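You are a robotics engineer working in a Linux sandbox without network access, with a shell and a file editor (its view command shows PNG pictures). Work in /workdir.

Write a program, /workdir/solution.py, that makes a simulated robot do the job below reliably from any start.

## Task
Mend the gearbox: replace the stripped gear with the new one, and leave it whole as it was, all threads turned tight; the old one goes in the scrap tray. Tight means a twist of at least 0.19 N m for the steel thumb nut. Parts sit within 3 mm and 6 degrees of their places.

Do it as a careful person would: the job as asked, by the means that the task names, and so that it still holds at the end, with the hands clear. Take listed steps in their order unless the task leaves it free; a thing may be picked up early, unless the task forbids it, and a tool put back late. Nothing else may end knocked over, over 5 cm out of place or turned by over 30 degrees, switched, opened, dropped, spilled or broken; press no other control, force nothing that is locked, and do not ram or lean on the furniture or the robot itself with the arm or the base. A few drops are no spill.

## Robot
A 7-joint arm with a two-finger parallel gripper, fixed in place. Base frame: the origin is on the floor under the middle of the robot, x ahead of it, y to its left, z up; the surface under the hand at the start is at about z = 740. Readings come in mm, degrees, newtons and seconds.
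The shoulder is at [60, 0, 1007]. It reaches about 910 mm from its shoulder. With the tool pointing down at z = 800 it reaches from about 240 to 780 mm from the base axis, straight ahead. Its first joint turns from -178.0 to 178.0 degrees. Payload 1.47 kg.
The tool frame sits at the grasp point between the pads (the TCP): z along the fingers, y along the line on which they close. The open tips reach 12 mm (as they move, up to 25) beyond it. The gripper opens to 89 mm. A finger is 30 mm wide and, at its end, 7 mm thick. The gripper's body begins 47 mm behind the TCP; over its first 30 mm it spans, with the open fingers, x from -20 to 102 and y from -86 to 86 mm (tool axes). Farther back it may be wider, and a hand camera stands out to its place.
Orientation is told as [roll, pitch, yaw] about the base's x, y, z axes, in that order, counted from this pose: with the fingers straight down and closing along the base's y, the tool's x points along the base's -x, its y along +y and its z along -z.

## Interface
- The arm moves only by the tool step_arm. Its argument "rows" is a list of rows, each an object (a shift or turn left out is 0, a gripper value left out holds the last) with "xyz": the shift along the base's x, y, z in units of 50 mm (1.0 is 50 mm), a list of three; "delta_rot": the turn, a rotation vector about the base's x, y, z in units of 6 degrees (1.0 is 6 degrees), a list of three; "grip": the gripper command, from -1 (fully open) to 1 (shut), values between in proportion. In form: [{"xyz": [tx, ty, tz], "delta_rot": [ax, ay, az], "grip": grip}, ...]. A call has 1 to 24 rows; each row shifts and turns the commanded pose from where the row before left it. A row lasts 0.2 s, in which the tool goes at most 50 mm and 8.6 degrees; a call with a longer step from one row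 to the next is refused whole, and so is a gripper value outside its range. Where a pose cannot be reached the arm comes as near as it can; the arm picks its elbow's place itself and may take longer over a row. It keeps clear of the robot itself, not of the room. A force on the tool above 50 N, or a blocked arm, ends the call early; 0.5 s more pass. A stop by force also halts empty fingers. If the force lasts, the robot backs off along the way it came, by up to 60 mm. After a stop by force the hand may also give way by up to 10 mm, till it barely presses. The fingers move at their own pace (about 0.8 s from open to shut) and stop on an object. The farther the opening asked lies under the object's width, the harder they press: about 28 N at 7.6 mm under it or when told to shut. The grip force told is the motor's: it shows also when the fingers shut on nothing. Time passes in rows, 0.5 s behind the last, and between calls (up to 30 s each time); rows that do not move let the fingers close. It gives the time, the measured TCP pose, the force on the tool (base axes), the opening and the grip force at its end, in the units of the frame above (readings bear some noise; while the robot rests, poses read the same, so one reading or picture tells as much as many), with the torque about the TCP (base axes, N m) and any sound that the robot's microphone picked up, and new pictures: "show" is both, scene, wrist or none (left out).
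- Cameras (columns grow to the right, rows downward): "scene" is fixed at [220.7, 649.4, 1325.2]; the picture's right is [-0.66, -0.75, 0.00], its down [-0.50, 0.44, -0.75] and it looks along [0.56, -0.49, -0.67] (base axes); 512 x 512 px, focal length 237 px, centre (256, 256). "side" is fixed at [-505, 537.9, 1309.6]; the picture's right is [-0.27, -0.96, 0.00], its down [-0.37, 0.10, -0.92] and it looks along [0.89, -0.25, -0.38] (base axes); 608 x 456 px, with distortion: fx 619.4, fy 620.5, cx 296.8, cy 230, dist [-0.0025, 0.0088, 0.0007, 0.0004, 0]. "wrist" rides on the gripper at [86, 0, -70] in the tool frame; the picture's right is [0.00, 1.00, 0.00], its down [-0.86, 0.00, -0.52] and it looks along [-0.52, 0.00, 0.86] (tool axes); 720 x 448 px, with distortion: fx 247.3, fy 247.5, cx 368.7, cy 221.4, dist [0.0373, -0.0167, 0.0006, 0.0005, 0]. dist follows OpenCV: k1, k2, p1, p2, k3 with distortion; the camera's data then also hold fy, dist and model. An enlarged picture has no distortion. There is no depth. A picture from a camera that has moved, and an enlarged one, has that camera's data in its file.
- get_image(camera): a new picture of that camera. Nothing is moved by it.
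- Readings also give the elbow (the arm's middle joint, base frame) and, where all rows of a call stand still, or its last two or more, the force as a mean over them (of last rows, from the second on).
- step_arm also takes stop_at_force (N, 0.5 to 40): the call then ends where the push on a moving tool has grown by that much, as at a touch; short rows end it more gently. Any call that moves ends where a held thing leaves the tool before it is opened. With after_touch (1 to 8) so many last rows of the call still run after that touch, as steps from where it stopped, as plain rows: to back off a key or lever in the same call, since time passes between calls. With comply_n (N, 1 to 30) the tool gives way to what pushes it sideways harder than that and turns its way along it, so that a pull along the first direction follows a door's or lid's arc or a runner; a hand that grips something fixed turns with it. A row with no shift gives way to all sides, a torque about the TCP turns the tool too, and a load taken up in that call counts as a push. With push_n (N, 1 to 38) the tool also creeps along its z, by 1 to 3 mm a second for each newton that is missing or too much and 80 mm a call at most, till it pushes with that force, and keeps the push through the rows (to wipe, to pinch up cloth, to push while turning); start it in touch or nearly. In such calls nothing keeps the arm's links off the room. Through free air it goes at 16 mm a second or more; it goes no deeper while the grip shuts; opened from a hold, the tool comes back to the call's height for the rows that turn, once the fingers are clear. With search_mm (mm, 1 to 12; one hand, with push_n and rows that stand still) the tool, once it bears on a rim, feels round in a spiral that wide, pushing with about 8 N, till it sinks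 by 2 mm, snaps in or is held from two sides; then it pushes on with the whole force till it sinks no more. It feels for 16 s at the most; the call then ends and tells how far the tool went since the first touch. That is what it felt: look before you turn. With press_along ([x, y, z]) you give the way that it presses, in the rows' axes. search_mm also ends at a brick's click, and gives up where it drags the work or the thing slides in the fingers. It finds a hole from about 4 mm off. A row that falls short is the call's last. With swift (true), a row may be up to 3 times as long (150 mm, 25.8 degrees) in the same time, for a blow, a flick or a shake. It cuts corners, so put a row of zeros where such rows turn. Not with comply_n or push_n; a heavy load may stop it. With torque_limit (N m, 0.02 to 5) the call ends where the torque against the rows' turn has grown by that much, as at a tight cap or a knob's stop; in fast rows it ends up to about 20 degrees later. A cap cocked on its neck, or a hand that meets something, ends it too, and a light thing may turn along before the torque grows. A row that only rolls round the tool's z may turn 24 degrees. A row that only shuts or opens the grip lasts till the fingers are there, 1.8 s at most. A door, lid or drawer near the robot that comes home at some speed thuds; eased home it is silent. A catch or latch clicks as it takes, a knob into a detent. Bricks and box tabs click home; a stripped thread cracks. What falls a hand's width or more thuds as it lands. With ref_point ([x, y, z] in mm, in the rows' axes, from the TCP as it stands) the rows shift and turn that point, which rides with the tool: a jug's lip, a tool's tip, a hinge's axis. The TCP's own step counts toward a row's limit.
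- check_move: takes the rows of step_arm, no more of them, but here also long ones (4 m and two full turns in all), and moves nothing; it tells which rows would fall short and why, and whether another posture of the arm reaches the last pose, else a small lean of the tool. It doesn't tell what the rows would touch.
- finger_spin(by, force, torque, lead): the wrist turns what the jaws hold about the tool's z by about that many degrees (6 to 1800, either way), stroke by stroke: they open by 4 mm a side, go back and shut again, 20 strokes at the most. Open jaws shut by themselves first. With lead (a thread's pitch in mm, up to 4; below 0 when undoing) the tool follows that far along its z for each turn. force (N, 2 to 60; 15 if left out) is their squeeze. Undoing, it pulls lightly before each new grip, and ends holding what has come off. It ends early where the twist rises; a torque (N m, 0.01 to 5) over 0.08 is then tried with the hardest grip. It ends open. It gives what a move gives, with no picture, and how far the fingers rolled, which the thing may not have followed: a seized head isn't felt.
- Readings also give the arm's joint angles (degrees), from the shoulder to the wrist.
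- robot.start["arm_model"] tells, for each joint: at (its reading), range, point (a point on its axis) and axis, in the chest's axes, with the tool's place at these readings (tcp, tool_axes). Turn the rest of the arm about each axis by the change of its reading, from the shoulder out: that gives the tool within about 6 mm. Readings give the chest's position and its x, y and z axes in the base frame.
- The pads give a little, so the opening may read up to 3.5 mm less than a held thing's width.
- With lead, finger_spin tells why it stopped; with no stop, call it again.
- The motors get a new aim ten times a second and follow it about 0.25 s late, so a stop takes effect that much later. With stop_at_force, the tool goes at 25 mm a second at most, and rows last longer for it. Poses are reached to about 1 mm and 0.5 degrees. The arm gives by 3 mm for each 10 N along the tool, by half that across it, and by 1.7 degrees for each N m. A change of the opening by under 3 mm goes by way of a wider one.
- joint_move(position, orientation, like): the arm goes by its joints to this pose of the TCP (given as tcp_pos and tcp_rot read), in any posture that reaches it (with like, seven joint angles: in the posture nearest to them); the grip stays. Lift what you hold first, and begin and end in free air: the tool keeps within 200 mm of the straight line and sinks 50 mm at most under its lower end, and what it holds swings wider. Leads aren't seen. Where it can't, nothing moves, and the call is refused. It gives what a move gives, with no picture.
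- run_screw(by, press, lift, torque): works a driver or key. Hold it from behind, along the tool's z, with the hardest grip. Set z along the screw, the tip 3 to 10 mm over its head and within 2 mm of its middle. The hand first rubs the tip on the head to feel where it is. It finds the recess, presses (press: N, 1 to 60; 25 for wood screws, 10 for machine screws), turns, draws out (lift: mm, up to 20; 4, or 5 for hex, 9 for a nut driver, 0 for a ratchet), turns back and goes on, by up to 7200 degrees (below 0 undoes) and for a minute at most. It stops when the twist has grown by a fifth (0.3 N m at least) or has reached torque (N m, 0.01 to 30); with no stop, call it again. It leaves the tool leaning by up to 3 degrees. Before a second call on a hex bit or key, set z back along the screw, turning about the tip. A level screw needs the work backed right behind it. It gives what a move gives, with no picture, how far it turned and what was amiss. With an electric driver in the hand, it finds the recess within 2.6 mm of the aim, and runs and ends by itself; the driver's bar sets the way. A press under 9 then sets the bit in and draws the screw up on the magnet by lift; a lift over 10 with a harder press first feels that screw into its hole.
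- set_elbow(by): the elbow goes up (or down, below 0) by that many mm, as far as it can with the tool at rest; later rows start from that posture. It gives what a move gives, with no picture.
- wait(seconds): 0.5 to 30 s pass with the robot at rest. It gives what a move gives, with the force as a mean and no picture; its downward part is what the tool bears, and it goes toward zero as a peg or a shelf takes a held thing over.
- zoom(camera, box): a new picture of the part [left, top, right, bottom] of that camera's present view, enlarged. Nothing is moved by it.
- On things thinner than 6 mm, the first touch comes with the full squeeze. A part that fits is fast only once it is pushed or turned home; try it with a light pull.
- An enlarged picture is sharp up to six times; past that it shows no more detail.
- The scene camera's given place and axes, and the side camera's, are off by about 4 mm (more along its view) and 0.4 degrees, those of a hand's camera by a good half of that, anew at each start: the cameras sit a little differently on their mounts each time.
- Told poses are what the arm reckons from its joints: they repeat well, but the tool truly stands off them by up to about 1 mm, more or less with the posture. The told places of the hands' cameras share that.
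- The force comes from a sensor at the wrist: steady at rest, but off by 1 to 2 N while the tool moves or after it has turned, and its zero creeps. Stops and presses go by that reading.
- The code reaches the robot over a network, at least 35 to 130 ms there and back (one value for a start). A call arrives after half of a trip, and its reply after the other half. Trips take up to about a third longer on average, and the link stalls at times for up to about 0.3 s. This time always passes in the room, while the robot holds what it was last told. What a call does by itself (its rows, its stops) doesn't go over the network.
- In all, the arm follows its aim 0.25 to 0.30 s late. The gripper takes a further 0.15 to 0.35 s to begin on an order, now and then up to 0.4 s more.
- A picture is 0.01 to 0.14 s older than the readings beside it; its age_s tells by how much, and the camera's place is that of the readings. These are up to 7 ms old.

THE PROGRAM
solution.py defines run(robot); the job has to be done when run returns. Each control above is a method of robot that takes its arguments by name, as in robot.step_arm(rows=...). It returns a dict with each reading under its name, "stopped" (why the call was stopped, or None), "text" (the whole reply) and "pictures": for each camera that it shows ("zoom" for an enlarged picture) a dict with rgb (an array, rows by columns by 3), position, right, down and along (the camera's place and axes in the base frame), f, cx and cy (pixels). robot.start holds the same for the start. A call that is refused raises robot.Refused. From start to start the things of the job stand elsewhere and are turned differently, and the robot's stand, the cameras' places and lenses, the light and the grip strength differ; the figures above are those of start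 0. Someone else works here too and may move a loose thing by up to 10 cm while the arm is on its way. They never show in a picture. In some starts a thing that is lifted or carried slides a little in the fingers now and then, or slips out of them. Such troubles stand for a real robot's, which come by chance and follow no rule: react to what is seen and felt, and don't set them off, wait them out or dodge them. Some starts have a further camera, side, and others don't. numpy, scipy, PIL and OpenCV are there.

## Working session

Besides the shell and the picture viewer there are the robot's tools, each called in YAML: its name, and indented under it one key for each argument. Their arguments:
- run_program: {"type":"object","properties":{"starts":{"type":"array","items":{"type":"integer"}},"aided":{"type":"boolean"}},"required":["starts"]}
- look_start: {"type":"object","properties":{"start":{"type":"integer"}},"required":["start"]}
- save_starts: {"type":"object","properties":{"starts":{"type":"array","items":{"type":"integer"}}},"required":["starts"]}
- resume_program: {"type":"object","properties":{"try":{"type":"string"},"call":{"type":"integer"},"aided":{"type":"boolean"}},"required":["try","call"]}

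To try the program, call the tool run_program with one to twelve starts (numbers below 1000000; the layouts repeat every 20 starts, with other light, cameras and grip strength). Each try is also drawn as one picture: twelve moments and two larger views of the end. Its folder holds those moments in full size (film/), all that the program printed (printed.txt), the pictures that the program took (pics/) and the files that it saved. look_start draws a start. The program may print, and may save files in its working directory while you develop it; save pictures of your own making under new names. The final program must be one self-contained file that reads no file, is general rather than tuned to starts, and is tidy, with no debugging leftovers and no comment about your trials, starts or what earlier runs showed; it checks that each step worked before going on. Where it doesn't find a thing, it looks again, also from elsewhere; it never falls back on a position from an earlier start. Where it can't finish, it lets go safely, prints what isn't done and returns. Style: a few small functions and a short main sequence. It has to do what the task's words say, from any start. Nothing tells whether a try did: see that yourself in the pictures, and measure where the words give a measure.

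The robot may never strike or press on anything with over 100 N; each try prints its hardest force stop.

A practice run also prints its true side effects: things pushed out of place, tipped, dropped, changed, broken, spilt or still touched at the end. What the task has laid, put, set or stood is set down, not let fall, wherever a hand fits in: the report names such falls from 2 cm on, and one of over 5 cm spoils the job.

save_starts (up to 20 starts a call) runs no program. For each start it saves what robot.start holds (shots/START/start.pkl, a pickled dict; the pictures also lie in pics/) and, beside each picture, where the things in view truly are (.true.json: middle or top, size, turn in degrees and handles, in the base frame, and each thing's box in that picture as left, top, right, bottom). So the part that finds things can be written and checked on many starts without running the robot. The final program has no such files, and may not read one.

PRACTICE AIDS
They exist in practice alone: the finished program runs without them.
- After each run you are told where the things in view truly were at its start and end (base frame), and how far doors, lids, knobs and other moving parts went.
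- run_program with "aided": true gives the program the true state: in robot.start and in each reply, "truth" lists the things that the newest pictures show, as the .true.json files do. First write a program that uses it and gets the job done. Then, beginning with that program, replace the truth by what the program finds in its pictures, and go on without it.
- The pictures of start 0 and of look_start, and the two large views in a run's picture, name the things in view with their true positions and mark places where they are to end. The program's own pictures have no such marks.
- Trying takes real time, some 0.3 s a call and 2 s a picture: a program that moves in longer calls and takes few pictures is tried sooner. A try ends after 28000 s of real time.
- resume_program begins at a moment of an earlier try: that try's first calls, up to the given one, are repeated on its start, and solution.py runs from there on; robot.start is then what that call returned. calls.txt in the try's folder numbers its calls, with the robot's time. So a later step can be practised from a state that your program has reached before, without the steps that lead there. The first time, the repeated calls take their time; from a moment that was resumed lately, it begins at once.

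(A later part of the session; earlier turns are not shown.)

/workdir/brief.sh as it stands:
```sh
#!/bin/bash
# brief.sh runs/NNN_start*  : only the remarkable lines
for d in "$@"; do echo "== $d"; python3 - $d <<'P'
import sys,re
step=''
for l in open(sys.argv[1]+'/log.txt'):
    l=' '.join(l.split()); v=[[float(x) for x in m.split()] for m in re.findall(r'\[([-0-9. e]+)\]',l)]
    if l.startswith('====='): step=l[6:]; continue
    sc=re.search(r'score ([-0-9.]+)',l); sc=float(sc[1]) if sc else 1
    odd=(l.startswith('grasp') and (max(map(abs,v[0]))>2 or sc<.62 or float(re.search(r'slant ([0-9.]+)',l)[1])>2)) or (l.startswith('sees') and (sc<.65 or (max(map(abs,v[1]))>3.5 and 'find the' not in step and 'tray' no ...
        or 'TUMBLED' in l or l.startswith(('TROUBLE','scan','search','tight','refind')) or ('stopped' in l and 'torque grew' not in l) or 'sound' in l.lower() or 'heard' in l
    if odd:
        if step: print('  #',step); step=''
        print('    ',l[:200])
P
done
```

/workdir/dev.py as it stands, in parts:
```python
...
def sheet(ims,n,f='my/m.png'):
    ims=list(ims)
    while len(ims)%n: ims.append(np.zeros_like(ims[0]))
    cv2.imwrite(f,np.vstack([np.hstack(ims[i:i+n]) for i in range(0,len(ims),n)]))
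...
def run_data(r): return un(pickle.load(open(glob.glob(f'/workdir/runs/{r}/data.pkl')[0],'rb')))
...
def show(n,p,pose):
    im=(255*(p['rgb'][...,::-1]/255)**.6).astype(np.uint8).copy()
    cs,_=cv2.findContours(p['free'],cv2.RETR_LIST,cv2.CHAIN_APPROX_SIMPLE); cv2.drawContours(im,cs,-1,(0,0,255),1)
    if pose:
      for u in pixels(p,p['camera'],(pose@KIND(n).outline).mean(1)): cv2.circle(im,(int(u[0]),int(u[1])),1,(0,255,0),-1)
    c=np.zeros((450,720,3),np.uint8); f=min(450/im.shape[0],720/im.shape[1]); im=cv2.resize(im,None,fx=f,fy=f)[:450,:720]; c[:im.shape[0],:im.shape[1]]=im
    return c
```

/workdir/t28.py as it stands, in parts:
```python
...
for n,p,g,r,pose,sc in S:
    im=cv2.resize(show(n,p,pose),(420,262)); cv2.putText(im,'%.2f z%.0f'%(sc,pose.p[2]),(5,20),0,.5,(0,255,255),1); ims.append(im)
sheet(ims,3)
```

run_program:
  starts: [25,28,30,31,32,33,34,35,36,37,38,39]

```text
start 25: the program ran to its end; ended at 580 s after 307 calls; force stops 0; side effects: none; picture: runs/021_start25/film.png
truly, at the start (base frame, mm): gearbox housing middle [412.0, 373.0, 784.0], turned -50.0 degrees; brass pinion middle [379.0, 403.0, 796.0], turned -50.0 degrees; large gear middle [429.0, 344.0, 796.0], turned -50.0 degrees; new gear middle [590.0, 308.0, 759.0], turned -11.0 degrees; gear cover middle [408.0, 370.0, 815.0], turned -50.0 degrees; steel thumb nut middle [363.0, 422.0, 817.0], turned -50.0 degrees; steel thumb nut middle [452.0, 317.0, 817.0], turned -50.0 degrees; stripped gear middle [401.0, 379.0, 796.0], turned -50.0 degrees; scrap top [430.0, 549.0, 755.0], turned -8.0 degrees
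truly, at the end (base frame, mm): gearbox housing middle [412.0, 373.0, 784.0], turned -51.0 degrees; brass pinion middle [380.0, 404.0, 796.0], turned -51.0 degrees; large gear middle [428.0, 344.0, 796.0], turned -52.0 degrees; new gear middle [400.0, 379.0, 796.0], turned 93.0 degrees; gear cover middle [406.0, 370.0, 815.0], turned -51.0 degrees; steel thumb nut middle [364.0, 424.0, 817.0], turned 100.0 degrees; steel thumb nut middle [450.0, 316.0, 817.0], turned -74.0 degrees; stripped gear middle [429.0, 550.0, 763.0], turned 119.0 degrees; scrap top [430.0, 549.0, 755.0], turned -8.0 degrees; brown work mat middle [449.0, 394.0, 745.0], turned -37.0 degrees; scrap tray middle [430.0, 549.0, 765.0], turned -8.0 degrees; gearbox leaflet middle [641.0, 639.0, 873.0], turned -34.0 degrees
The gearbox is mended.

start 28: the program ran to its end; ended at 369 s after 169 calls; force stops 0; side effects: none; picture: runs/021_start28/film.png
truly, at the start (base frame, mm): gearbox housing middle [416.0, 411.0, 784.0], turned -34.0 degrees; brass pinion middle [376.0, 431.0, 796.0], turned -34.0 degrees; large gear middle [440.0, 388.0, 796.0], turned -34.0 degrees; new gear middle [614.0, 276.0, 759.0], turned 9.0 degrees; gear cover middle [412.0, 406.0, 815.0], turned -34.0 degrees; steel thumb nut middle [355.0, 445.0, 817.0], turned -34.0 degrees; steel thumb nut middle [470.0, 368.0, 817.0], turned -34.0 degrees; stripped gear middle [403.0, 414.0, 796.0], turned -34.0 degrees; scrap top [392.0, 604.0, 754.0], turned 133.0 degrees; brown work mat middle [396.0, 424.0, 745.0], turned -43.0 degrees; scrap tray middle [393.0, 606.0, 763.0], turned 133.0 degrees
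truly, at the end (base frame, mm): gearbox housing middle [415.0, 411.0, 784.0], turned -34.0 degrees; brass pinion middle [376.0, 431.0, 796.0], turned -34.0 degrees; large gear middle [440.0, 388.0, 796.0], turned -34.0 degrees; new gear middle [515.0, 362.0, 759.0], turned 107.0 degrees; gear cover middle [239.0, 556.0, 760.0], turned 36.0 degrees; steel thumb nut middle [274.0, 476.0, 758.0], turned 93.0 degrees; steel thumb nut middle [537.0, 331.0, 758.0], turned 79.0 degrees; stripped gear middle [394.0, 601.0, 763.0], turned 103.0 degrees; scrap top [392.0, 605.0, 754.0], turned 134.0 degrees; brown work mat middle [396.0, 424.0, 745.0], turned -43.0 degrees; gearbox leaflet middle [693.0, 594.0, 873.0], turned -34.0 degrees; scrap tray middle [394.0, 606.0, 763.0], turned 134.0 degrees; folded blue t-shirt middle [882.0, 206.0, 771.0], turned -44.0 degrees; folded blue t-shirt middle [885.0, 216.0, 750.0], turned -46.0 degrees
fit the new gear: a move was cut short
The new gear has slipped out of the fingers.
fit the new gear: the grip has missed
fit the new gear: the grip has missed
fit the new gear: the grip has missed
fit the new gear: the grip has missed
Not done: fit the new gear; fit the cover; start the first nut; tighten the first nut; start the second nut; tighten the second nut

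start 30: the program ran to its end; ended at 586 s after 289 calls; force stops 0; side effects: none; picture: runs/021_start30/film.png
truly, at the start (base frame, mm): gearbox housing middle [454.0, 283.0, 784.0], turned -35.0 degrees; brass pinion middle [415.0, 304.0, 796.0], turned -35.0 degrees; large gear middle [478.0, 260.0, 796.0], turned -35.0 degrees; new gear middle [713.0, 199.0, 759.0], turned 48.0 degrees; gear cover middle [451.0, 279.0, 815.0], turned -35.0 degrees; steel thumb nut middle [394.0, 318.0, 817.0], turned -35.0 degrees; steel thumb nut middle [507.0, 239.0, 817.0], turned -35.0 degrees; stripped gear middle [442.0, 286.0, 796.0], turned -35.0 degrees; scrap top [385.0, 469.0, 755.0], turned -48.0 degrees; brown work mat middle [482.0, 280.0, 745.0], turned -48.0 degrees
truly, at the end (base frame, mm): gearbox housing middle [454.0, 284.0, 784.0], turned -35.0 degrees; brass pinion middle [414.0, 304.0, 796.0], turned -35.0 degrees; large gear middle [477.0, 260.0, 796.0], turned -35.0 degrees; new gear middle [441.0, 286.0, 796.0], turned -17.0 degrees; gear cover middle [450.0, 279.0, 815.0], turned -35.0 degrees; steel thumb nut middle [394.0, 319.0, 817.0], turned -160.0 degrees; steel thumb nut middle [506.0, 240.0, 817.0], turned -84.0 degrees; stripped gear middle [385.0, 471.0, 763.0], turned -13.0 degrees; scrap top [385.0, 470.0, 755.0], turned -48.0 degrees; brown work mat middle [482.0, 281.0, 745.0], turned -48.0 degrees; scrap tray middle [385.0, 470.0, 765.0], turned -48.0 degrees; gearbox leaflet middle [718.0, 466.0, 873.0], turned -32.0 degrees
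start the first nut: a move was cut short
The thumb nut has slipped out of the fingers.
start the second nut: the grip has missed
The gearbox is mended.

start 31: the program ran to its end; ended at 1266 s after 1041 calls; force stops 0; side effects: none; picture: runs/021_start31/film.png
truly, at the start (base frame, mm): gearbox housing middle [460.0, 298.0, 784.0], turned -43.0 degrees; brass pinion middle [424.0, 323.0, 796.0], turned -43.0 degrees; large gear middle [480.0, 271.0, 796.0], turned -43.0 degrees; new gear middle [618.0, 293.0, 759.0], turned 55.0 degrees; gear cover middle [456.0, 293.0, 815.0], turned -43.0 degrees; steel thumb nut middle [406.0, 340.0, 817.0], turned -43.0 degrees; steel thumb nut middle [507.0, 246.0, 817.0], turned -43.0 degrees; stripped gear middle [449.0, 302.0, 796.0], turned -43.0 degrees; scrap top [356.0, 457.0, 755.0], turned -43.0 degrees; brown work mat middle [468.0, 276.0, 745.0], turned -43.0 degrees
truly, at the end (base frame, mm): gearbox housing middle [458.0, 298.0, 784.0], turned -43.0 degrees; brass pinion middle [422.0, 323.0, 796.0], turned -43.0 degrees; large gear middle [478.0, 271.0, 796.0], turned -43.0 degrees; new gear middle [446.0, 301.0, 796.0], turned 11.0 degrees; gear cover middle [455.0, 293.0, 815.0], turned -43.0 degrees; steel thumb nut middle [404.0, 340.0, 817.0], turned 129.0 degrees; steel thumb nut middle [505.0, 246.0, 817.0], turned -62.0 degrees; stripped gear middle [356.0, 459.0, 763.0], turned -23.0 degrees; scrap top [356.0, 457.0, 755.0], turned -43.0 degrees; brown work mat middle [468.0, 277.0, 745.0], turned -43.0 degrees; scrap tray middle [356.0, 457.0, 765.0], turned -43.0 degrees; gearbox leaflet middle [638.0, 574.0, 873.0], turned -60.0 degrees
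fit the cover: a move was cut short
The cover has slipped out of the fingers.
The gearbox is mended.

start 32: the program ran to its end; ended at 603 s after 312 calls; force stops 0; side effects: none; picture: runs/021_start32/film.png
truly, at the start (base frame, mm): gearbox housing middle [502.0, 312.0, 784.0], turned -11.0 degrees; brass pinion middle [458.0, 315.0, 796.0], turned -11.0 degrees; large gear middle [533.0, 299.0, 796.0], turned -11.0 degrees; new gear middle [656.0, 110.0, 759.0], turned 130.0 degrees; gear cover middle [501.0, 306.0, 815.0], turned -11.0 degrees; steel thumb nut middle [433.0, 320.0, 817.0], turned -11.0 degrees; steel thumb nut middle [569.0, 292.0, 817.0], turned -11.0 degrees; stripped gear middle [490.0, 309.0, 796.0], turned -11.0 degrees; scrap top [408.0, 458.0, 755.0], turned -43.0 degrees
truly, at the end (base frame, mm): gearbox housing middle [502.0, 312.0, 784.0], turned -12.0 degrees; brass pinion middle [458.0, 315.0, 796.0], turned -12.0 degrees; large gear middle [533.0, 299.0, 796.0], turned -12.0 degrees; new gear middle [490.0, 308.0, 796.0], turned 60.0 degrees; gear cover middle [500.0, 306.0, 815.0], turned -12.0 degrees; steel thumb nut middle [433.0, 320.0, 817.0], turned 133.0 degrees; steel thumb nut middle [568.0, 291.0, 817.0], turned -92.0 degrees; stripped gear middle [407.0, 460.0, 763.0], turned 8.0 degrees; scrap top [408.0, 458.0, 755.0], turned -43.0 degrees; brown work mat middle [520.0, 278.0, 745.0], turned -43.0 degrees; scrap tray middle [408.0, 458.0, 765.0], turned -43.0 degrees; gearbox leaflet middle [800.0, 515.0, 873.0], turned -60.0 degrees
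The gearbox is mended.

start 33: the program ran to its end; ended at 701 s after 345 calls; force stops 0; side effects: none; picture: runs/021_start33/film.png
truly, at the start (base frame, mm): gearbox housing middle [451.0, 347.0, 784.0], turned -64.0 degrees; brass pinion middle [427.0, 384.0, 796.0], turned -64.0 degrees; large gear middle [460.0, 315.0, 796.0], turned -64.0 degrees; new gear middle [600.0, 278.0, 759.0], turned -124.0 degrees; gear cover middle [446.0, 344.0, 815.0], turned -64.0 degrees; steel thumb nut middle [416.0, 407.0, 817.0], turned -64.0 degrees; steel thumb nut middle [476.0, 282.0, 817.0], turned -64.0 degrees; stripped gear middle [442.0, 355.0, 796.0], turned -64.0 degrees; scrap top [544.0, 476.0, 752.0], turned 17.0 degrees; brown work mat middle [475.0, 336.0, 745.0], turned -45.0 degrees
truly, at the end (base frame, mm): gearbox housing middle [451.0, 347.0, 784.0], turned -65.0 degrees; brass pinion middle [427.0, 384.0, 796.0], turned -65.0 degrees; large gear middle [459.0, 315.0, 796.0], turned -65.0 degrees; new gear middle [440.0, 355.0, 796.0], turned -10.0 degrees; gear cover middle [445.0, 344.0, 815.0], turned -65.0 degrees; steel thumb nut middle [416.0, 407.0, 817.0], turned 115.0 degrees; steel thumb nut middle [474.0, 282.0, 817.0], turned -169.0 degrees; stripped gear middle [544.0, 477.0, 760.0], turned 101.0 degrees; scrap top [545.0, 477.0, 752.0], turned 18.0 degrees; brown work mat middle [475.0, 337.0, 745.0], turned -45.0 degrees; scrap tray middle [546.0, 478.0, 762.0], turned 18.0 degrees; gearbox leaflet middle [693.0, 618.0, 873.0], turned -54.0 degrees
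start the second nut: a move was cut short
The thumb nut has slipped out of the fingers.
The gearbox is mended.

start 34: the program ran to its end; ended at 543 s after 278 calls; force stops 0; side effects: none; picture: runs/021_start34/film.png
truly, at the start (base frame, mm): gearbox housing middle [465.0, 309.0, 784.0], turned -31.0 degrees; brass pinion middle [424.0, 327.0, 796.0], turned -31.0 degrees; large gear middle [490.0, 287.0, 796.0], turned -31.0 degrees; new gear middle [633.0, 183.0, 759.0], turned -143.0 degrees; gear cover middle [462.0, 304.0, 815.0], turned -31.0 degrees; steel thumb nut middle [403.0, 340.0, 817.0], turned -31.0 degrees; steel thumb nut middle [521.0, 268.0, 817.0], turned -31.0 degrees; stripped gear middle [452.0, 311.0, 796.0], turned -31.0 degrees; scrap top [422.0, 498.0, 755.0], turned -51.0 degrees; scrap tray middle [422.0, 498.0, 765.0], turned -51.0 degrees
truly, at the end (base frame, mm): gearbox housing middle [464.0, 309.0, 784.0], turned -32.0 degrees; brass pinion middle [423.0, 327.0, 796.0], turned -31.0 degrees; large gear middle [489.0, 286.0, 796.0], turned -32.0 degrees; new gear middle [451.0, 309.0, 796.0], turned 149.0 degrees; gear cover middle [460.0, 303.0, 815.0], turned -32.0 degrees; steel thumb nut middle [402.0, 340.0, 817.0], turned 137.0 degrees; steel thumb nut middle [519.0, 268.0, 817.0], turned -76.0 degrees; stripped gear middle [423.0, 499.0, 763.0], turned -16.0 degrees; scrap top [423.0, 498.0, 755.0], turned -51.0 degrees; brown work mat middle [509.0, 304.0, 745.0], turned -51.0 degrees; scrap tray middle [423.0, 498.0, 765.0], turned -51.0 degrees; gearbox leaflet middle [716.0, 527.0, 873.0], turned -45.0 degrees
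The gearbox is mended.

start 35: the program ran to its end; ended at 607 s after 305 calls; force stops 0; side effects: none; picture: runs/021_start35/film.png
truly, at the start (base frame, mm): gearbox housing middle [461.0, 283.0, 784.0], turned -41.0 degrees; brass pinion middle [424.0, 307.0, 796.0], turned -41.0 degrees; large gear middle [482.0, 257.0, 796.0], turned -41.0 degrees; new gear middle [569.0, 184.0, 759.0], turned -145.0 degrees; gear cover middle [458.0, 278.0, 815.0], turned -41.0 degrees; steel thumb nut middle [406.0, 324.0, 817.0], turned -41.0 degrees; steel thumb nut middle [510.0, 233.0, 817.0], turned -41.0 degrees; stripped gear middle [450.0, 287.0, 796.0], turned -41.0 degrees; scrap top [330.0, 400.0, 755.0], turned -147.0 degrees; brown work mat middle [452.0, 299.0, 745.0], turned -36.0 degrees
truly, at the end (base frame, mm): gearbox housing middle [460.0, 281.0, 784.0], turned -41.0 degrees; brass pinion middle [423.0, 305.0, 796.0], turned -40.0 degrees; large gear middle [480.0, 254.0, 796.0], turned -41.0 degrees; new gear middle [447.0, 284.0, 796.0], turned 138.0 degrees; gear cover middle [455.0, 276.0, 815.0], turned -41.0 degrees; steel thumb nut middle [404.0, 322.0, 817.0], turned 136.0 degrees; steel thumb nut middle [508.0, 231.0, 817.0], turned -69.0 degrees; stripped gear middle [331.0, 402.0, 763.0], turned -21.0 degrees; scrap top [330.0, 401.0, 755.0], turned -147.0 degrees; brown work mat middle [452.0, 299.0, 745.0], turned -36.0 degrees; scrap tray middle [330.0, 401.0, 765.0], turned -147.0 degrees; gearbox leaflet middle [681.0, 559.0, 873.0], turned -57.0 degrees
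The gearbox is mended.

start 36: the program ran to its end; ended at 577 s after 288 calls; force stops 0; side effects: none; picture: runs/021_start36/film.png
truly, at the start (base frame, mm): gearbox housing middle [462.0, 248.0, 784.0], turned -40.0 degrees; brass pinion middle [425.0, 271.0, 796.0], turned -40.0 degrees; large gear middle [484.0, 222.0, 796.0], turned -40.0 degrees; new gear middle [462.0, 407.0, 759.0], turned -159.0 degrees; gear cover middle [458.0, 243.0, 815.0], turned -40.0 degrees; steel thumb nut middle [405.0, 287.0, 817.0], turned -40.0 degrees; steel thumb nut middle [511.0, 199.0, 817.0], turned -40.0 degrees; stripped gear middle [450.0, 251.0, 796.0], turned -40.0 degrees; scrap top [347.0, 449.0, 755.0], turned -44.0 degrees; scrap tray middle [347.0, 449.0, 765.0], turned -44.0 degrees; brown work mat middle [455.0, 266.0, 745.0], turned -44.0 degrees; red t-shirt middle [312.0, 731.0, 779.0], its own corners (two of the hem, then the upper outer ends) [[373.0, 707.0, 745.0], [304.0, 709.0, 745.0], [245.0, 815.0, 745.0], [323.0, 777.0, 745.0]], the middle of its top edge [314.0, 755.0, 823.0], 17% lying open; white basket middle [290.0, 735.0, 770.0], turned -45.0 degrees
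truly, at the end (base frame, mm): gearbox housing middle [462.0, 247.0, 784.0], turned -40.0 degrees; brass pinion middle [424.0, 271.0, 796.0], turned -40.0 degrees; large gear middle [483.0, 221.0, 796.0], turned -40.0 degrees; new gear middle [449.0, 250.0, 796.0], turned 85.0 degrees; gear cover middle [458.0, 243.0, 815.0], turned -40.0 degrees; steel thumb nut middle [405.0, 287.0, 817.0], turned 121.0 degrees; steel thumb nut middle [510.0, 198.0, 817.0], turned -84.0 degrees; stripped gear middle [347.0, 451.0, 763.0], turned -9.0 degrees; scrap top [347.0, 449.0, 755.0], turned -44.0 degrees; brown work mat middle [455.0, 267.0, 745.0], turned -44.0 degrees; scrap tray middle [347.0, 449.0, 765.0], turned -44.0 degrees; gearbox leaflet middle [793.0, 436.0, 873.0], turned -65.0 degrees
fit the cover: something is in the way of the cover
The gearbox is mended.

start 37: the program ran to its end; ended at 596 s after 292 calls; force stops 0; side effects: none; picture: runs/021_start37/film.png
truly, at the start (base frame, mm): gearbox housing middle [355.0, 327.0, 784.0], turned -82.0 degrees; brass pinion middle [343.0, 370.0, 796.0], turned -82.0 degrees; large gear middle [353.0, 294.0, 796.0], turned -82.0 degrees; new gear middle [476.0, 250.0, 759.0], turned 29.0 degrees; gear cover middle [349.0, 327.0, 815.0], turned -82.0 degrees; steel thumb nut middle [340.0, 395.0, 817.0], turned -82.0 degrees; steel thumb nut middle [358.0, 258.0, 817.0], turned -82.0 degrees; stripped gear middle [348.0, 338.0, 796.0], turned -82.0 degrees; scrap top [245.0, 479.0, 755.0], turned -37.0 degrees; brown work mat middle [377.0, 313.0, 745.0], turned -37.0 degrees; scrap tray middle [245.0, 479.0, 765.0], turned -37.0 degrees; gearbox leaflet middle [612.0, 541.0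, 873.0], turned -52.0 degrees
truly, at the end (base frame, mm): gearbox housing middle [354.0, 327.0, 784.0], turned -83.0 degrees; brass pinion middle [342.0, 370.0, 796.0], turned -82.0 degrees; large gear middle [352.0, 293.0, 796.0], turned -83.0 degrees; gear cover middle [348.0, 326.0, 815.0], turned -83.0 degrees; steel thumb nut middle [339.0, 394.0, 817.0], turned 108.0 degrees; steel thumb nut middle [356.0, 258.0, 817.0], turned -103.0 degrees; stripped gear middle [247.0, 478.0, 763.0], turned -60.0 degrees; scrap top [245.0, 479.0, 755.0], turned -37.0 degrees; brown work mat middle [377.0, 313.0, 745.0], turned -37.0 degrees; scrap tray middle [245.0, 479.0, 765.0], turned -37.0 degrees; gearbox leaflet middle [612.0, 541.0, 873.0], turned -52.0 degrees
fit the new gear: the grip has missed
The gearbox is mended.

start 38: the program ran to its end; ended at 543 s after 259 calls; force stops 0; side effects: none; picture: runs/021_start38/film.png
truly, at the start (base frame, mm): gearbox housing middle [444.0, 272.0, 784.0], turned -51.0 degrees; brass pinion middle [411.0, 302.0, 796.0], turned -51.0 degrees; large gear middle [460.0, 243.0, 796.0], turned -51.0 degrees; new gear middle [624.0, 226.0, 759.0], turned 19.0 degrees; gear cover middle [439.0, 268.0, 815.0], turned -51.0 degrees; steel thumb nut middle [395.0, 322.0, 817.0], turned -51.0 degrees; steel thumb nut middle [483.0, 215.0, 817.0], turned -51.0 degrees; stripped gear middle [433.0, 278.0, 796.0], turned -51.0 degrees; scrap top [279.0, 422.0, 755.0], turned -35.0 degrees; scrap tray middle [279.0, 422.0, 765.0], turned -35.0 degrees; red t-shirt middle [241.0, 731.0, 779.0], its own corners (two of the hem, then the upper outer ends) [[302.0, 707.0, 745.0], [233.0, 709.0,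 745.0], [174.0, 815.0, 745.0], [252.0, 777.0, 745.0]], the middle of its top edge [243.0, 755.0, 823.0], 17% lying open; white basket middle [219.0, 735.0, 770.0], turned -45.0 degrees
truly, at the end (base frame, mm): gearbox housing middle [443.0, 272.0, 784.0], turned -50.0 degrees; brass pinion middle [410.0, 302.0, 796.0], turned -50.0 degrees; large gear middle [459.0, 243.0, 796.0], turned -50.0 degrees; new gear middle [431.0, 277.0, 796.0], turned -50.0 degrees; gear cover middle [439.0, 269.0, 815.0], turned -50.0 degrees; steel thumb nut middle [394.0, 321.0, 817.0], turned 143.0 degrees; steel thumb nut middle [482.0, 215.0, 817.0], turned -76.0 degrees; stripped gear middle [281.0, 423.0, 763.0], turned -30.0 degrees; scrap top [280.0, 422.0, 755.0], turned -35.0 degrees; brown work mat middle [417.0, 261.0, 745.0], turned -34.0 degrees; scrap tray middle [280.0, 422.0, 765.0], turned -35.0 degrees; gearbox leaflet middle [574.0, 535.0, 873.0], turned -44.0 degrees
The gearbox is mended.

start 39: the program ran to its end; ended at 561 s after 264 calls; force stops 0; side effects: none; picture: runs/021_start39/film.png
truly, at the start (base frame, mm): gearbox housing middle [475.0, 315.0, 784.0], turned -40.0 degrees; brass pinion middle [437.0, 338.0, 796.0], turned -40.0 degrees; large gear middle [496.0, 289.0, 796.0], turned -40.0 degrees; new gear middle [632.0, 197.0, 759.0], turned -46.0 degrees; gear cover middle [471.0, 310.0, 815.0], turned -40.0 degrees; steel thumb nut middle [418.0, 354.0, 817.0], turned -40.0 degrees; steel thumb nut middle [524.0, 266.0, 817.0], turned -40.0 degrees; stripped gear middle [463.0, 318.0, 796.0], turned -40.0 degrees; scrap top [326.0, 435.0, 755.0], turned -41.0 degrees; brown work mat middle [445.0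, 260.0, 745.0], turned -41.0 degrees; scrap tray middle [326.0, 435.0, 765.0], turned -41.0 degrees; gearbox leaflet middle [682.0, 453.0, 873.0], turned -32.0 degrees
truly, at the end (base frame, mm): gearbox housing middle [473.0, 313.0, 784.0], turned -40.0 degrees; brass pinion middle [436.0, 337.0, 796.0], turned -40.0 degrees; large gear middle [495.0, 287.0, 796.0], turned -40.0 degrees; new gear middle [461.0, 316.0, 796.0], turned -111.0 degrees; gear cover middle [470.0, 309.0, 815.0], turned -40.0 degrees; steel thumb nut middle [417.0, 353.0, 817.0], turned 135.0 degrees; steel thumb nut middle [522.0, 264.0, 817.0], turned -86.0 degrees; stripped gear middle [326.0, 437.0, 763.0], turned -19.0 degrees; scrap top [326.0, 436.0, 755.0], turned -41.0 degrees; scrap tray middle [326.0, 436.0, 765.0], turned -41.0 degrees; brown work mat middle [445.0, 260.0, 745.0], turned -41.0 degrees; gearbox leaflet middle [682.0, 453.0, 873.0], turned -32.0 degrees
The gearbox is mended.
```

```bash
cd /workdir && cp -r src /tmp/src_021 && ./brief.sh runs/021_start* | cut -c1-170
```

```text
== runs/021_start25
  # tighten the first nut after call 174
     tight 0.31 peak 0.35 steps 22 idle -0.03
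  # tighten the second nut after call 242
     tight 0.28 peak 0.3 steps 27 idle -0.01
== runs/021_start28
  # find the scrap tray after call 22
     sees scrap tray [391.38 602.55 747.7 ] [ 1.29 -16.34 -2.4 ] tilt 12.19 score 0.86
  # lay the stripped gear in the scrap tray after call 102
     sees scrap tray [391.84 603.56 747.38] [ 0.46 1. -0.31] tilt 12.84 score 0.79
     sees stripped gear [394.65 599.21 752.56] [ 2.79 -3.88 -1.34] tilt 12.42 score 0.86
  # fit the new gear after call 122
     132 t307 450.1 381.0 870.6 | -0.1 0.2 -131.9 F 0.2 1.3 -0.5 Mz -0.02 w 0.0 21 q7 2 stopped in row 10: the held thing left the tool; the commanded pose is now the mea
     TROUBLE a move was cut short
     sees new gear [435.78 400.09 749.27] [-14.33 18.89 -0.83] tilt 58.01 score 0.12
     scan [(array([519.84, 354.58, 739.1 ]), 0.42), (array([516.72, 358.37, 750.1 ]), 0.52), (array([511.11, 364.69, 768.1 ]), 0.48), (array([435.47, 390.12, 787.1 ]), 0.
     sees new gear [515.19 361.46 758.82] [-1.53 3.09 8.72] tilt 0.33 score 0.72
     TROUBLE the grip has missed
     TROUBLE the grip has missed
     TROUBLE the grip has missed
     TROUBLE the grip has missed
== runs/021_start30
  # fit the cover after call 140
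     grasp cover [ 0.03 0.43 -5.47] slant 0.05 score 0.88
  # start the first nut after call 157
     167 t337 483.0 254.5 871.7 | -0.1 -0.2 140.8 F -1.0 2.2 0.4 Mz 0.02 w 0.0 22 q7 72 stopped in row 8: the held thing left the tool; the commanded pose is now the meas
     TROUBLE a move was cut short
     sees thumb nut [483.94 257.59 748.92] [ 0.86 2.7 -1.58] tilt 4.55 score 0.28
     scan [(array([551.85, 179.82, 739.5 ]), 0.95), (array([549.22, 186.12, 750.5 ]), 0.97), (array([545.02, 195.57, 768.5 ]), 0.93), (array([540.82, 206.07, 787.5 ]), 0.
  # tighten the first nut after call 190
     tight 0.33 peak 0.34 steps 4 idle 0.01
  # start the second nut after call 223
     TROUBLE the grip has missed
     sees thumb nut [309.34 368.54 750.48] [-10.14 2.29 -0.02] tilt 0.05 score 0.04 TUMBLED
     scan [(array([338.38, 418.23, 739.5 ]), 0.99), (array([336.28, 419.28, 750.5 ]), 1.01), (array([333.13, 420.85, 768.5 ]), 0.99), (array([329.46, 422.43, 787.5 ]), 0.
  # tighten the second nut after call 253
     tight 0.33 peak 0.35 steps 4 idle 0.02
== runs/021_start31
  # fit the new gear after call 122
     137 t292 448.0 300.9 821.3 | -0.6 -0.1 143.5 F 0.7 0.8 -0.1 Mz 0.0 w 14.0 24 q7 77 push_n=6 search=3 the tool went since the first touch: [-0.6, -0.7, 0.0] stopped i
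     search [-0.47 -0.57 0.2 ]
  # fit the cover after call 141
     151 t316 457.6 291.8 870.8 | 0.3 -0.1 150.7 F 0.7 -1.0 -0.4 Mz 0.0 w 0.0 20 q7 68 stopped in row 14: the held thing left the tool; the commanded pose is now the meas
     TROUBLE a move was cut short
     sees cover [457.93 315.77 754.03] [ 0.32 23.39 3.93] tilt 5.4 score 0.5
     scan [(array([328.02, 190.38, 739.1 ]), 0.4), (array([328.02, 201.18, 750.1 ]), 0.42), (array([466.02, 285.18, 768.1 ]), 0.44), (array([461.22, 289.98, 787.1 ]), 0.6
     grasp cover [ 1.58 -2.82 -1.48] slant 0.09 score 0.9
  # tighten the first nut after call 205
     tight 0.04 peak 0.05 steps 29 idle 0.16
     tight 0.03 peak 0.03 steps 27 idle 0.17
     tight 0.03 peak 0.04 steps 27 idle 0.18
     tight 0.05 peak 0.05 steps 28 idle 0.15
     tight 0.03 peak 0.04 steps 27 idle 0.18
     tight 0.04 peak 0.05 steps 27 idle 0.17
     tight 0.03 peak 0.03 steps 34 idle 0.18
     tight 0.03 peak 0.03 steps 29 idle 0.17
     tight 0.04 peak 0.05 steps 29 idle 0.16
     tight 0.03 peak 0.03 steps 35 idle 0.16
     tight 0.3 peak 0.32 steps 17 idle 0.16
  # tighten the second nut after call 592
     tight 0.04 peak 0.04 steps 36 idle 0.19
     tight 0.03 peak 0.04 steps 41 idle 0.2
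     tight 0.04 peak 0.04 steps 32 idle 0.2
     tight 0.03 peak 0.04 steps 35 idle 0.2
     tight 0.03 peak 0.03 steps 29 idle 0.19
     tight 0.04 peak 0.05 steps 34 idle 0.18
     tight 0.03 peak 0.03 steps 29 idle 0.19
     tight 0.04 peak 0.04 steps 32 idle 0.19
     tight 0.03 peak 0.03 steps 27 idle 0.2
     tight 0.03 peak 0.04 steps 32 idle 0.19
     tight 0.04 peak 0.04 steps 39 idle 0.19
     tight 0.27 peak 0.28 steps 14 idle 0.14
== runs/021_start32
  # tighten the first nut after call 174
     tight 0.28 peak 0.3 steps 27 idle 0.0
  # tighten the second nut after call 247
     tight 0.26 peak 0.34 steps 27 idle 0.01
== runs/021_start33
  # find the scrap tray after call 22
     sees scrap tray [543.64 475.9 745.15] [ -6.47 -10.44 -4.45] tilt 7.67 score 0.83
  # take off the cover after call 86
     grasp cover [ 0.67 -0.25 -2.47] slant 0.0 score 0.89
  # lay the stripped gear in the scrap tray after call 102
     sees scrap tray [543.84 476.11 745.43] [0.19 0.21 0.28] tilt 7.99 score 0.82
     sees stripped gear [542.93 475.51 750.02] [-2.05 -1.31 -1.02] tilt 7.13 score 0.91
  # fit the cover after call 140
     grasp cover [-0.34 -0.41 -7.07] slant 0.55 score 0.85
  # tighten the first nut after call 174
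     tight 0.32 peak 0.34 steps 21 idle 0.01
  # start the second nut after call 224
     234 t485 490.7 275.2 870.6 | -0.1 -0.2 145.0 F -2.1 2.6 0.2 Mz -0.02 w 0.0 23 q7 67 stopped in row 7: the held thing left the tool; the commanded pose is now the mea
     TROUBLE a move was cut short
     sees thumb nut [510.53 289.54 749.58] [19.06 13.87 -0.02] tilt 1.85 score 0.42 TUMBLED
     scan [(array([559.2 , 179.07, 738.6 ]), 0.61), (array([556.57, 185.37, 749.6 ]), 0.6), (array([551.85, 197.45, 767.6 ]), 0.64), (array([548.17, 207.95, 786.6 ]), 0.6
     sees thumb nut [560.19 199.73 773.54] [ 12.02 -8.21 -13.06] tilt 7.96 score 0.35 TUMBLEDTUMBLED
     sees thumb nut [557.25 187.72 753.25] [-2.22 -0.95 3.65] tilt 1.37 score 0.77 TUMBLEDTUMBLED
  # tighten the second nut after call 290
     tight 0.34 peak 0.36 steps 23 idle 0.0
== runs/021_start34
  # tighten the first nut after call 174
     tight 0.3 peak 0.31 steps 22 idle 0.01
  # tighten the second nut after call 242
     tight 0.32 peak 0.32 steps 4 idle 0.01
== runs/021_start35
  # fit the cover after call 140
     154 t322 456.8 278.1 835.5 | -0.4 -1.1 139.3 F 1.2 0.0 0.1 Mz -0.02 w 14.0 28 q7 77 push_n=6 search=3 the tool went since the first touch: [-0.6, -0.8, -10.3] stoppe
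     search [ 0.01 -0.64 -0.3 ]
  # tighten the first nut after call 175
     tight 0.33 peak 0.36 steps 20 idle 0.0
  # tighten the second nut after call 247
     tight 0.29 peak 0.31 steps 20 idle 0.0
== runs/021_start36
  # fit the new gear after call 122
     137 t288 447.7 250.2 821.6 | -0.9 -0.2 133.8 F 0.7 1.2 0.3 Mz 0.0 w 14.1 28 q7 83 push_n=6 search=3 the tool went since the first touch: [-1.3, -0.6, -0.1] stopped i
     search [-1.47 -0.33 -0.1 ]
  # fit the cover after call 141
     TROUBLE something is in the way of the cover
     sees cover [627.77 105.47 750.79] [29.54 9.29 0.39] tilt 0.29 score 0.95
  # tighten the first nut after call 182
     tight 0.32 peak 0.35 steps 3 idle 0.01
  # tighten the second nut after call 231
     tight 0.31 peak 0.35 steps 25 idle 0.01
== runs/021_start37
  # fit the new gear after call 122
     TROUBLE the grip has missed
     sees new gear [458.69 210.71 750.53] [-17.03 -38.84 0.03] tilt 56.19 score 0.05
     scan [(array([435.16, 208.36, 739.5 ]), 0.62), (array([436.4 , 212.76, 750.5 ]), 0.75), (array([438.24, 220.33, 768.5 ]), 0.64), (array([440.72, 227.91, 787.5 ]), 0.
  # tighten the first nut after call 187
     tight 0.33 peak 0.37 steps 5 idle -0.01
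  # tighten the second nut after call 238
     tight 0.33 peak 0.35 steps 22 idle 0.0
== runs/021_start38
  # fit the new gear after call 122
     grasp new gear [ 0.72 -0.33 0.39] slant 0.06 score 0.6
     137 t294 430.7 277.6 821.4 | -0.8 -0.4 132.5 F 0.1 -0.2 -0.2 Mz -0.01 w 13.9 28 q7 87 push_n=6 search=3 the tool went since the first touch: [-2.1, -0.3, -16.9] stop
     search [-1.48 0.02 0.1 ]
  # fit the cover after call 141
     grasp cover [-0.14 -0.34 -5.21] slant 0.07 score 0.85
  # tighten the first nut after call 175
     tight 0.29 peak 0.31 steps 3 idle 0.01
  # tighten the second nut after call 224
     tight 0.34 peak 0.37 steps 3 idle 0.0
== runs/021_start39
  # fit the cover after call 140
     grasp cover [ 0.54 0.46 -2.95] slant 0.19 score 0.79
  # tighten the first nut after call 174
     tight 0.33 peak 0.36 steps 4 idle 0.0
  # tighten the second nut after call 224
     tight 0.35 peak 0.35 steps 8 idle 0.0
```

View /workdir/runs/021_start28/film.png

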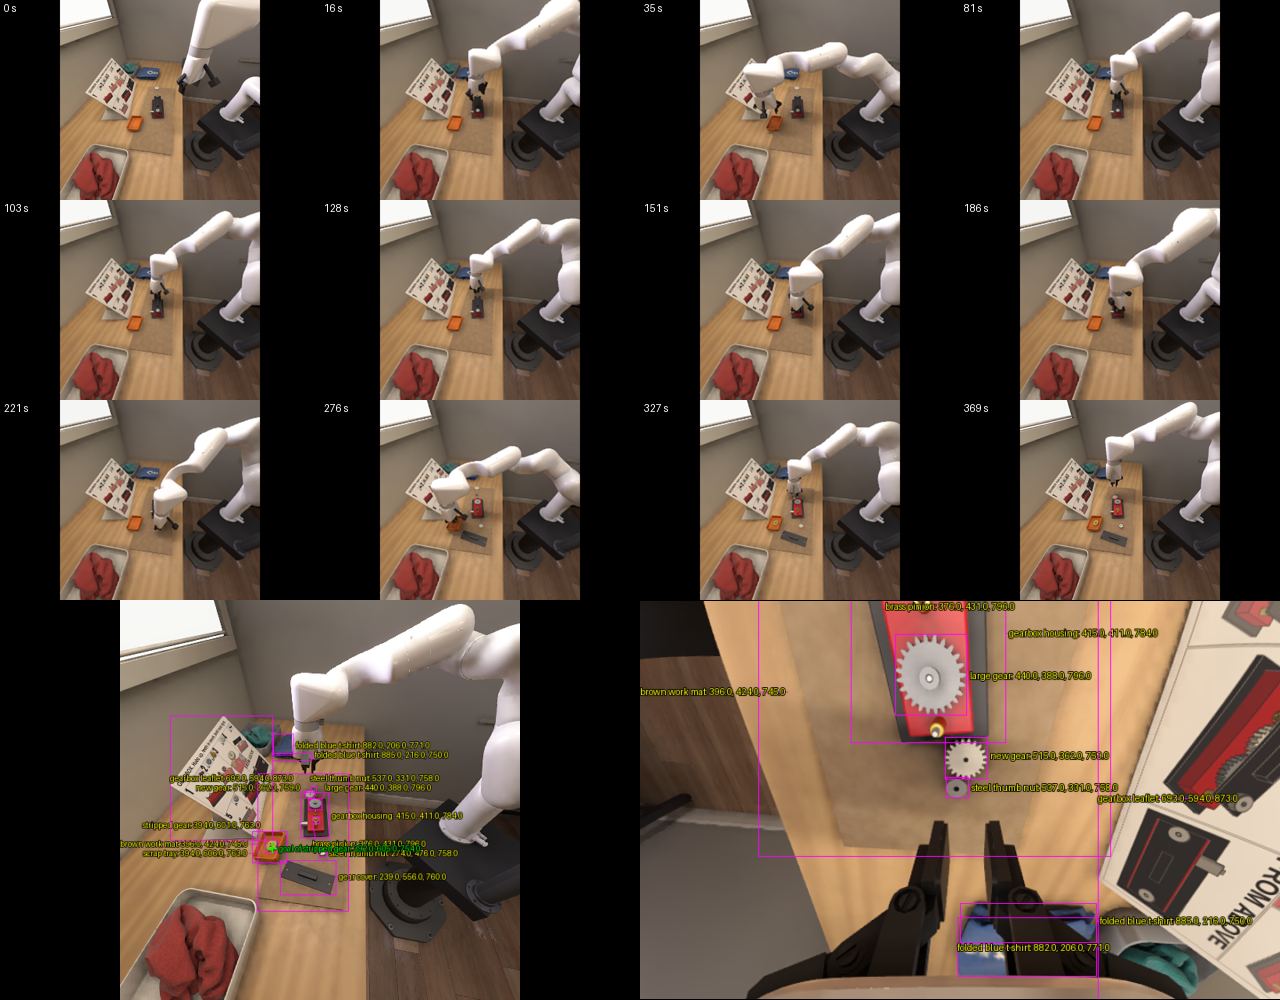

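```bash
cd /workdir && grep -n "torque" runs/021_start31/log.txt | cut -c1-120 | head -14; sed -n '/tighten the first nut/,+12p' runs/021_start31/log.txt | cut -c1-130; for d in runs/01[024]_start* runs/021_start*; do grep -H -B2 "held thing left" $d/log.txt | cut -c1-140 | sed 's/runs\///;s/\/log.txt//'; done
```

```text
255:212 t435 505.6 246.0 841.0 | 0.1 -0.4 -148.7 F -2.3 -0.4 1.2 Mz 0.2 w 24.1 12 q7 0 torque=0.17 stopped in row 8: the
290:246 t469 505.5 246.6 841.1 | -0.1 0.0 -103.4 F -1.6 1.2 0.4 Mz 0.12 w 24.8 14 q7 -43 torque=0.17 stopped in row 5: t
323:278 t500 505.3 246.1 841.2 | 0.0 0.0 -115.9 F -1.4 0.5 0.6 Mz 0.13 w 24.8 14 q7 -31 torque=0.17 stopped in row 5: th
356:310 t533 505.3 245.9 840.0 | -0.1 -0.2 -159.7 F -2.8 0.7 0.6 Mz 0.19 w 24.1 12 q7 11 torque=0.17 stopped in row 8: t
390:343 t566 505.3 246.3 839.6 | -0.2 -0.1 -137.9 F -2.6 0.5 0.7 Mz 0.15 w 24.8 15 q7 -10 torque=0.17 stopped in row 6: 
423:375 t600 505.4 246.2 839.5 | 0.0 0.0 -156.0 F -2.7 1.3 1.0 Mz 0.17 w 24.5 14 q7 8 torque=0.17 stopped in row 7: the 
456:407 t632 505.3 246.0 839.9 | -0.1 -0.1 -112.7 F -1.7 0.9 1.4 Mz 0.12 w 24.8 15 q7 -33 torque=0.17 stopped in row 5: 
496:446 t669 505.2 246.1 839.1 | 0.1 0.2 -113.1 F -1.8 1.0 0.5 Mz 0.16 w 24.1 14 q7 -33 torque=0.17 stopped in row 5: th
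531:480 t702 505.2 245.5 838.5 | 0.2 -0.2 -101.9 F -1.0 0.4 1.4 Mz 0.16 w 24.8 15 q7 -43 torque=0.17 stopped in row 5: t
566:514 t736 504.6 245.7 838.6 | 0.1 0.0 -147.2 F -2.3 -0.5 0.7 Mz 0.19 w 24.8 15 q7 0 torque=0.17 stopped in row 7: the
607:554 t774 505.7 248.2 838.5 | 0.1 -0.3 -106.9 F -1.5 0.6 0.7 Mz 0.1 w 23.8 14 q7 -38 torque=0.17 stopped in row 5: th
662:599 t838 403.7 339.0 841.9 | -0.4 -0.6 -96.7 F -1.3 -0.7 0.4 Mz 0.15 w 23.8 12 q7 -33 torque=0.17 stopped in row 5: 
704:640 t876 403.9 340.3 840.5 | -0.2 -0.1 -85.4 F -1.7 0.9 0.7 Mz 0.14 w 24.1 13 q7 -44 torque=0.17 stopped in row 5: t
751:686 t920 403.9 340.5 841.1 | -0.1 -0.1 -96.8 F -2.0 0.6 0.7 Mz 0.13 w 24.5 14 q7 -33 torque=0.17 stopped in row 5: t
    ===== tighten the first nut after call 205
206 t424 507.0 248.3 870.0 | 0.0 -0.1 66.2 F 0.2 0.2 0.0 Mz 0.01 w 34.9 0 q7 140
    off [0.6 1.4 0.7] [ 0.09 -0.04  0.01]
    nut [-0.94 -0.5   0.  ]
208 t425 505.7 247.4 863.5 | 0.1 -0.1 66.2 F 0.0 0.2 0.7 Mz 0.01 w 34.9 0 q7 140
209 t427 506.1 247.6 841.7 | 0.1 -0.1 66.2 F -0.2 -0.1 -0.6 Mz -0.01 w 34.9 0 q7 140 stop_a=5
    off [ 0.6  1.2 -0.1] [0.13 0.05 0.01]
210 t430 505.9 247.6 841.7 | 0.1 -0.4 -7.9 F 1.3 -1.0 -0.8 Mz -0.1 w 33.1 0 q7 -134
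    off [ 0.4  1.2 -0.1] [ 0.04 -0.41  0.15]
211 t432 505.9 246.0 841.4 | 0.0 -0.3 -8.1 F 0.7 -3.3 -0.7 Mz -0.08 w 24.1 12 q7 -134
212 t435 505.6 246.0 841.0 | 0.1 -0.4 -148.7 F -2.3 -0.4 1.2 Mz 0.2 w 24.1 12 q7 0 torque=0.17 stopped in row 8: the torque grew b
213 t437 505.6 246.1 841.2 | -0.1 0.1 -148.6 F -2.6 1.0 0.9 Mz 0.17 w 33.1 0 q7 0
214 t438 505.6 246.0 841.2 | -0.1 0.1 -148.6 F -2.3 0.6 1.0 Mz 0.19 w 24.1 25 q7 0
012_start8-72 t182 355.0 444.4 856.1 | 0.1 -0.1 19.2 F -0.1 -0.1 -0.5 Mz 0.0 w 23.9 27 q7 -128 stop_a=4
012_start8-    place [265.43 457.36 750.7 ] 52.29
012_start8:73 t184 264.2 456.9 818.7 | -0.3 0.4 19.2 F -0.2 0.1 -0.3 Mz -0.01 w 0.0 21 q7 -116 stopped in row 7: the held thing
021_start28-130 t303 613.3 276.0 784.1 | 0.2 0.2 -150.3 F 0.2 -0.4 -0.2 Mz 0.0 w 13.1 28 q7 2
021_start28-131 t305 613.1 275.9 804.3 | 0.1 0.2 -150.2 F -0.2 -0.1 -0.3 Mz 0.0 w 13.1 28 q7 2 stop_a=10
021_start28:132 t307 450.1 381.0 870.6 | -0.1 0.2 -131.9 F 0.2 1.3 -0.5 Mz -0.02 w 0.0 21 q7 2 stopped in row 10: the held thin
021_start30-165 t332 563.4 196.0 777.5 | 0.2 0.0 131.1 F -0.1 0.0 0.0 Mz 0.0 w 24.9 28 q7 74
021_start30-166 t334 563.2 196.3 797.8 | 0.2 0.0 131.1 F 0.0 -0.3 -0.5 Mz -0.01 w 24.9 27 q7 73 stop_a=10
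021_start30:167 t337 483.0 254.5 871.7 | -0.1 -0.2 140.8 F -1.0 2.2 0.4 Mz 0.02 w 0.0 22 q7 72 stopped in row 8: the held thing
021_start31-149 t310 580.0 145.3 780.4 | 0.1 0.1 -173.5 F -0.3 0.8 -0.1 Mz 0.0 w 14.0 26 q7 12
021_start31-150 t312 580.1 145.4 801.1 | 0.1 0.1 -173.5 F 0.3 -0.4 -0.4 Mz 0.0 w 14.0 25 q7 12 stop_a=10
021_start31:151 t316 457.6 291.8 870.8 | 0.3 -0.1 150.7 F 0.7 -1.0 -0.4 Mz 0.0 w 0.0 20 q7 68 stopped in row 14: the held thing
021_start33-232 t481 530.4 216.1 776.7 | 0.1 0.0 137.2 F -0.2 0.2 0.1 Mz 0.0 w 24.4 28 q7 66
021_start33-233 t483 530.1 216.1 797.0 | 0.1 0.0 137.2 F 0.6 0.0 -0.2 Mz 0.0 w 24.4 28 q7 66 stop_a=10
021_start33:234 t485 490.7 275.2 870.6 | -0.1 -0.2 145.0 F -2.1 2.6 0.2 Mz -0.02 w 0.0 23 q7 67 stopped in row 7: the held thin
```

```bash
cd /workdir && cat > t29.py <<'P'
exec(open('dev.py').read())
ims=[]
for run,name,sl in (('021_start28','new',slice(-5,-3)),('021_start31','cover',slice(-5,-1))):
  D=run_data(run)
  for n,p,g,r,pose,sc in [x for x in D['sees'] if x[0].startswith(name)][sl]:
    im=cv2.resize(show(n,p,pose),(560,350)); cv2.putText(im,'%.2f z%.0f'%(sc,pose.p[2]),(5,20),0,.5,(0,255,255),1); ims.append(im)
sheet(ims,2)
P
python3 t29.py
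```

```text
(no output)
```

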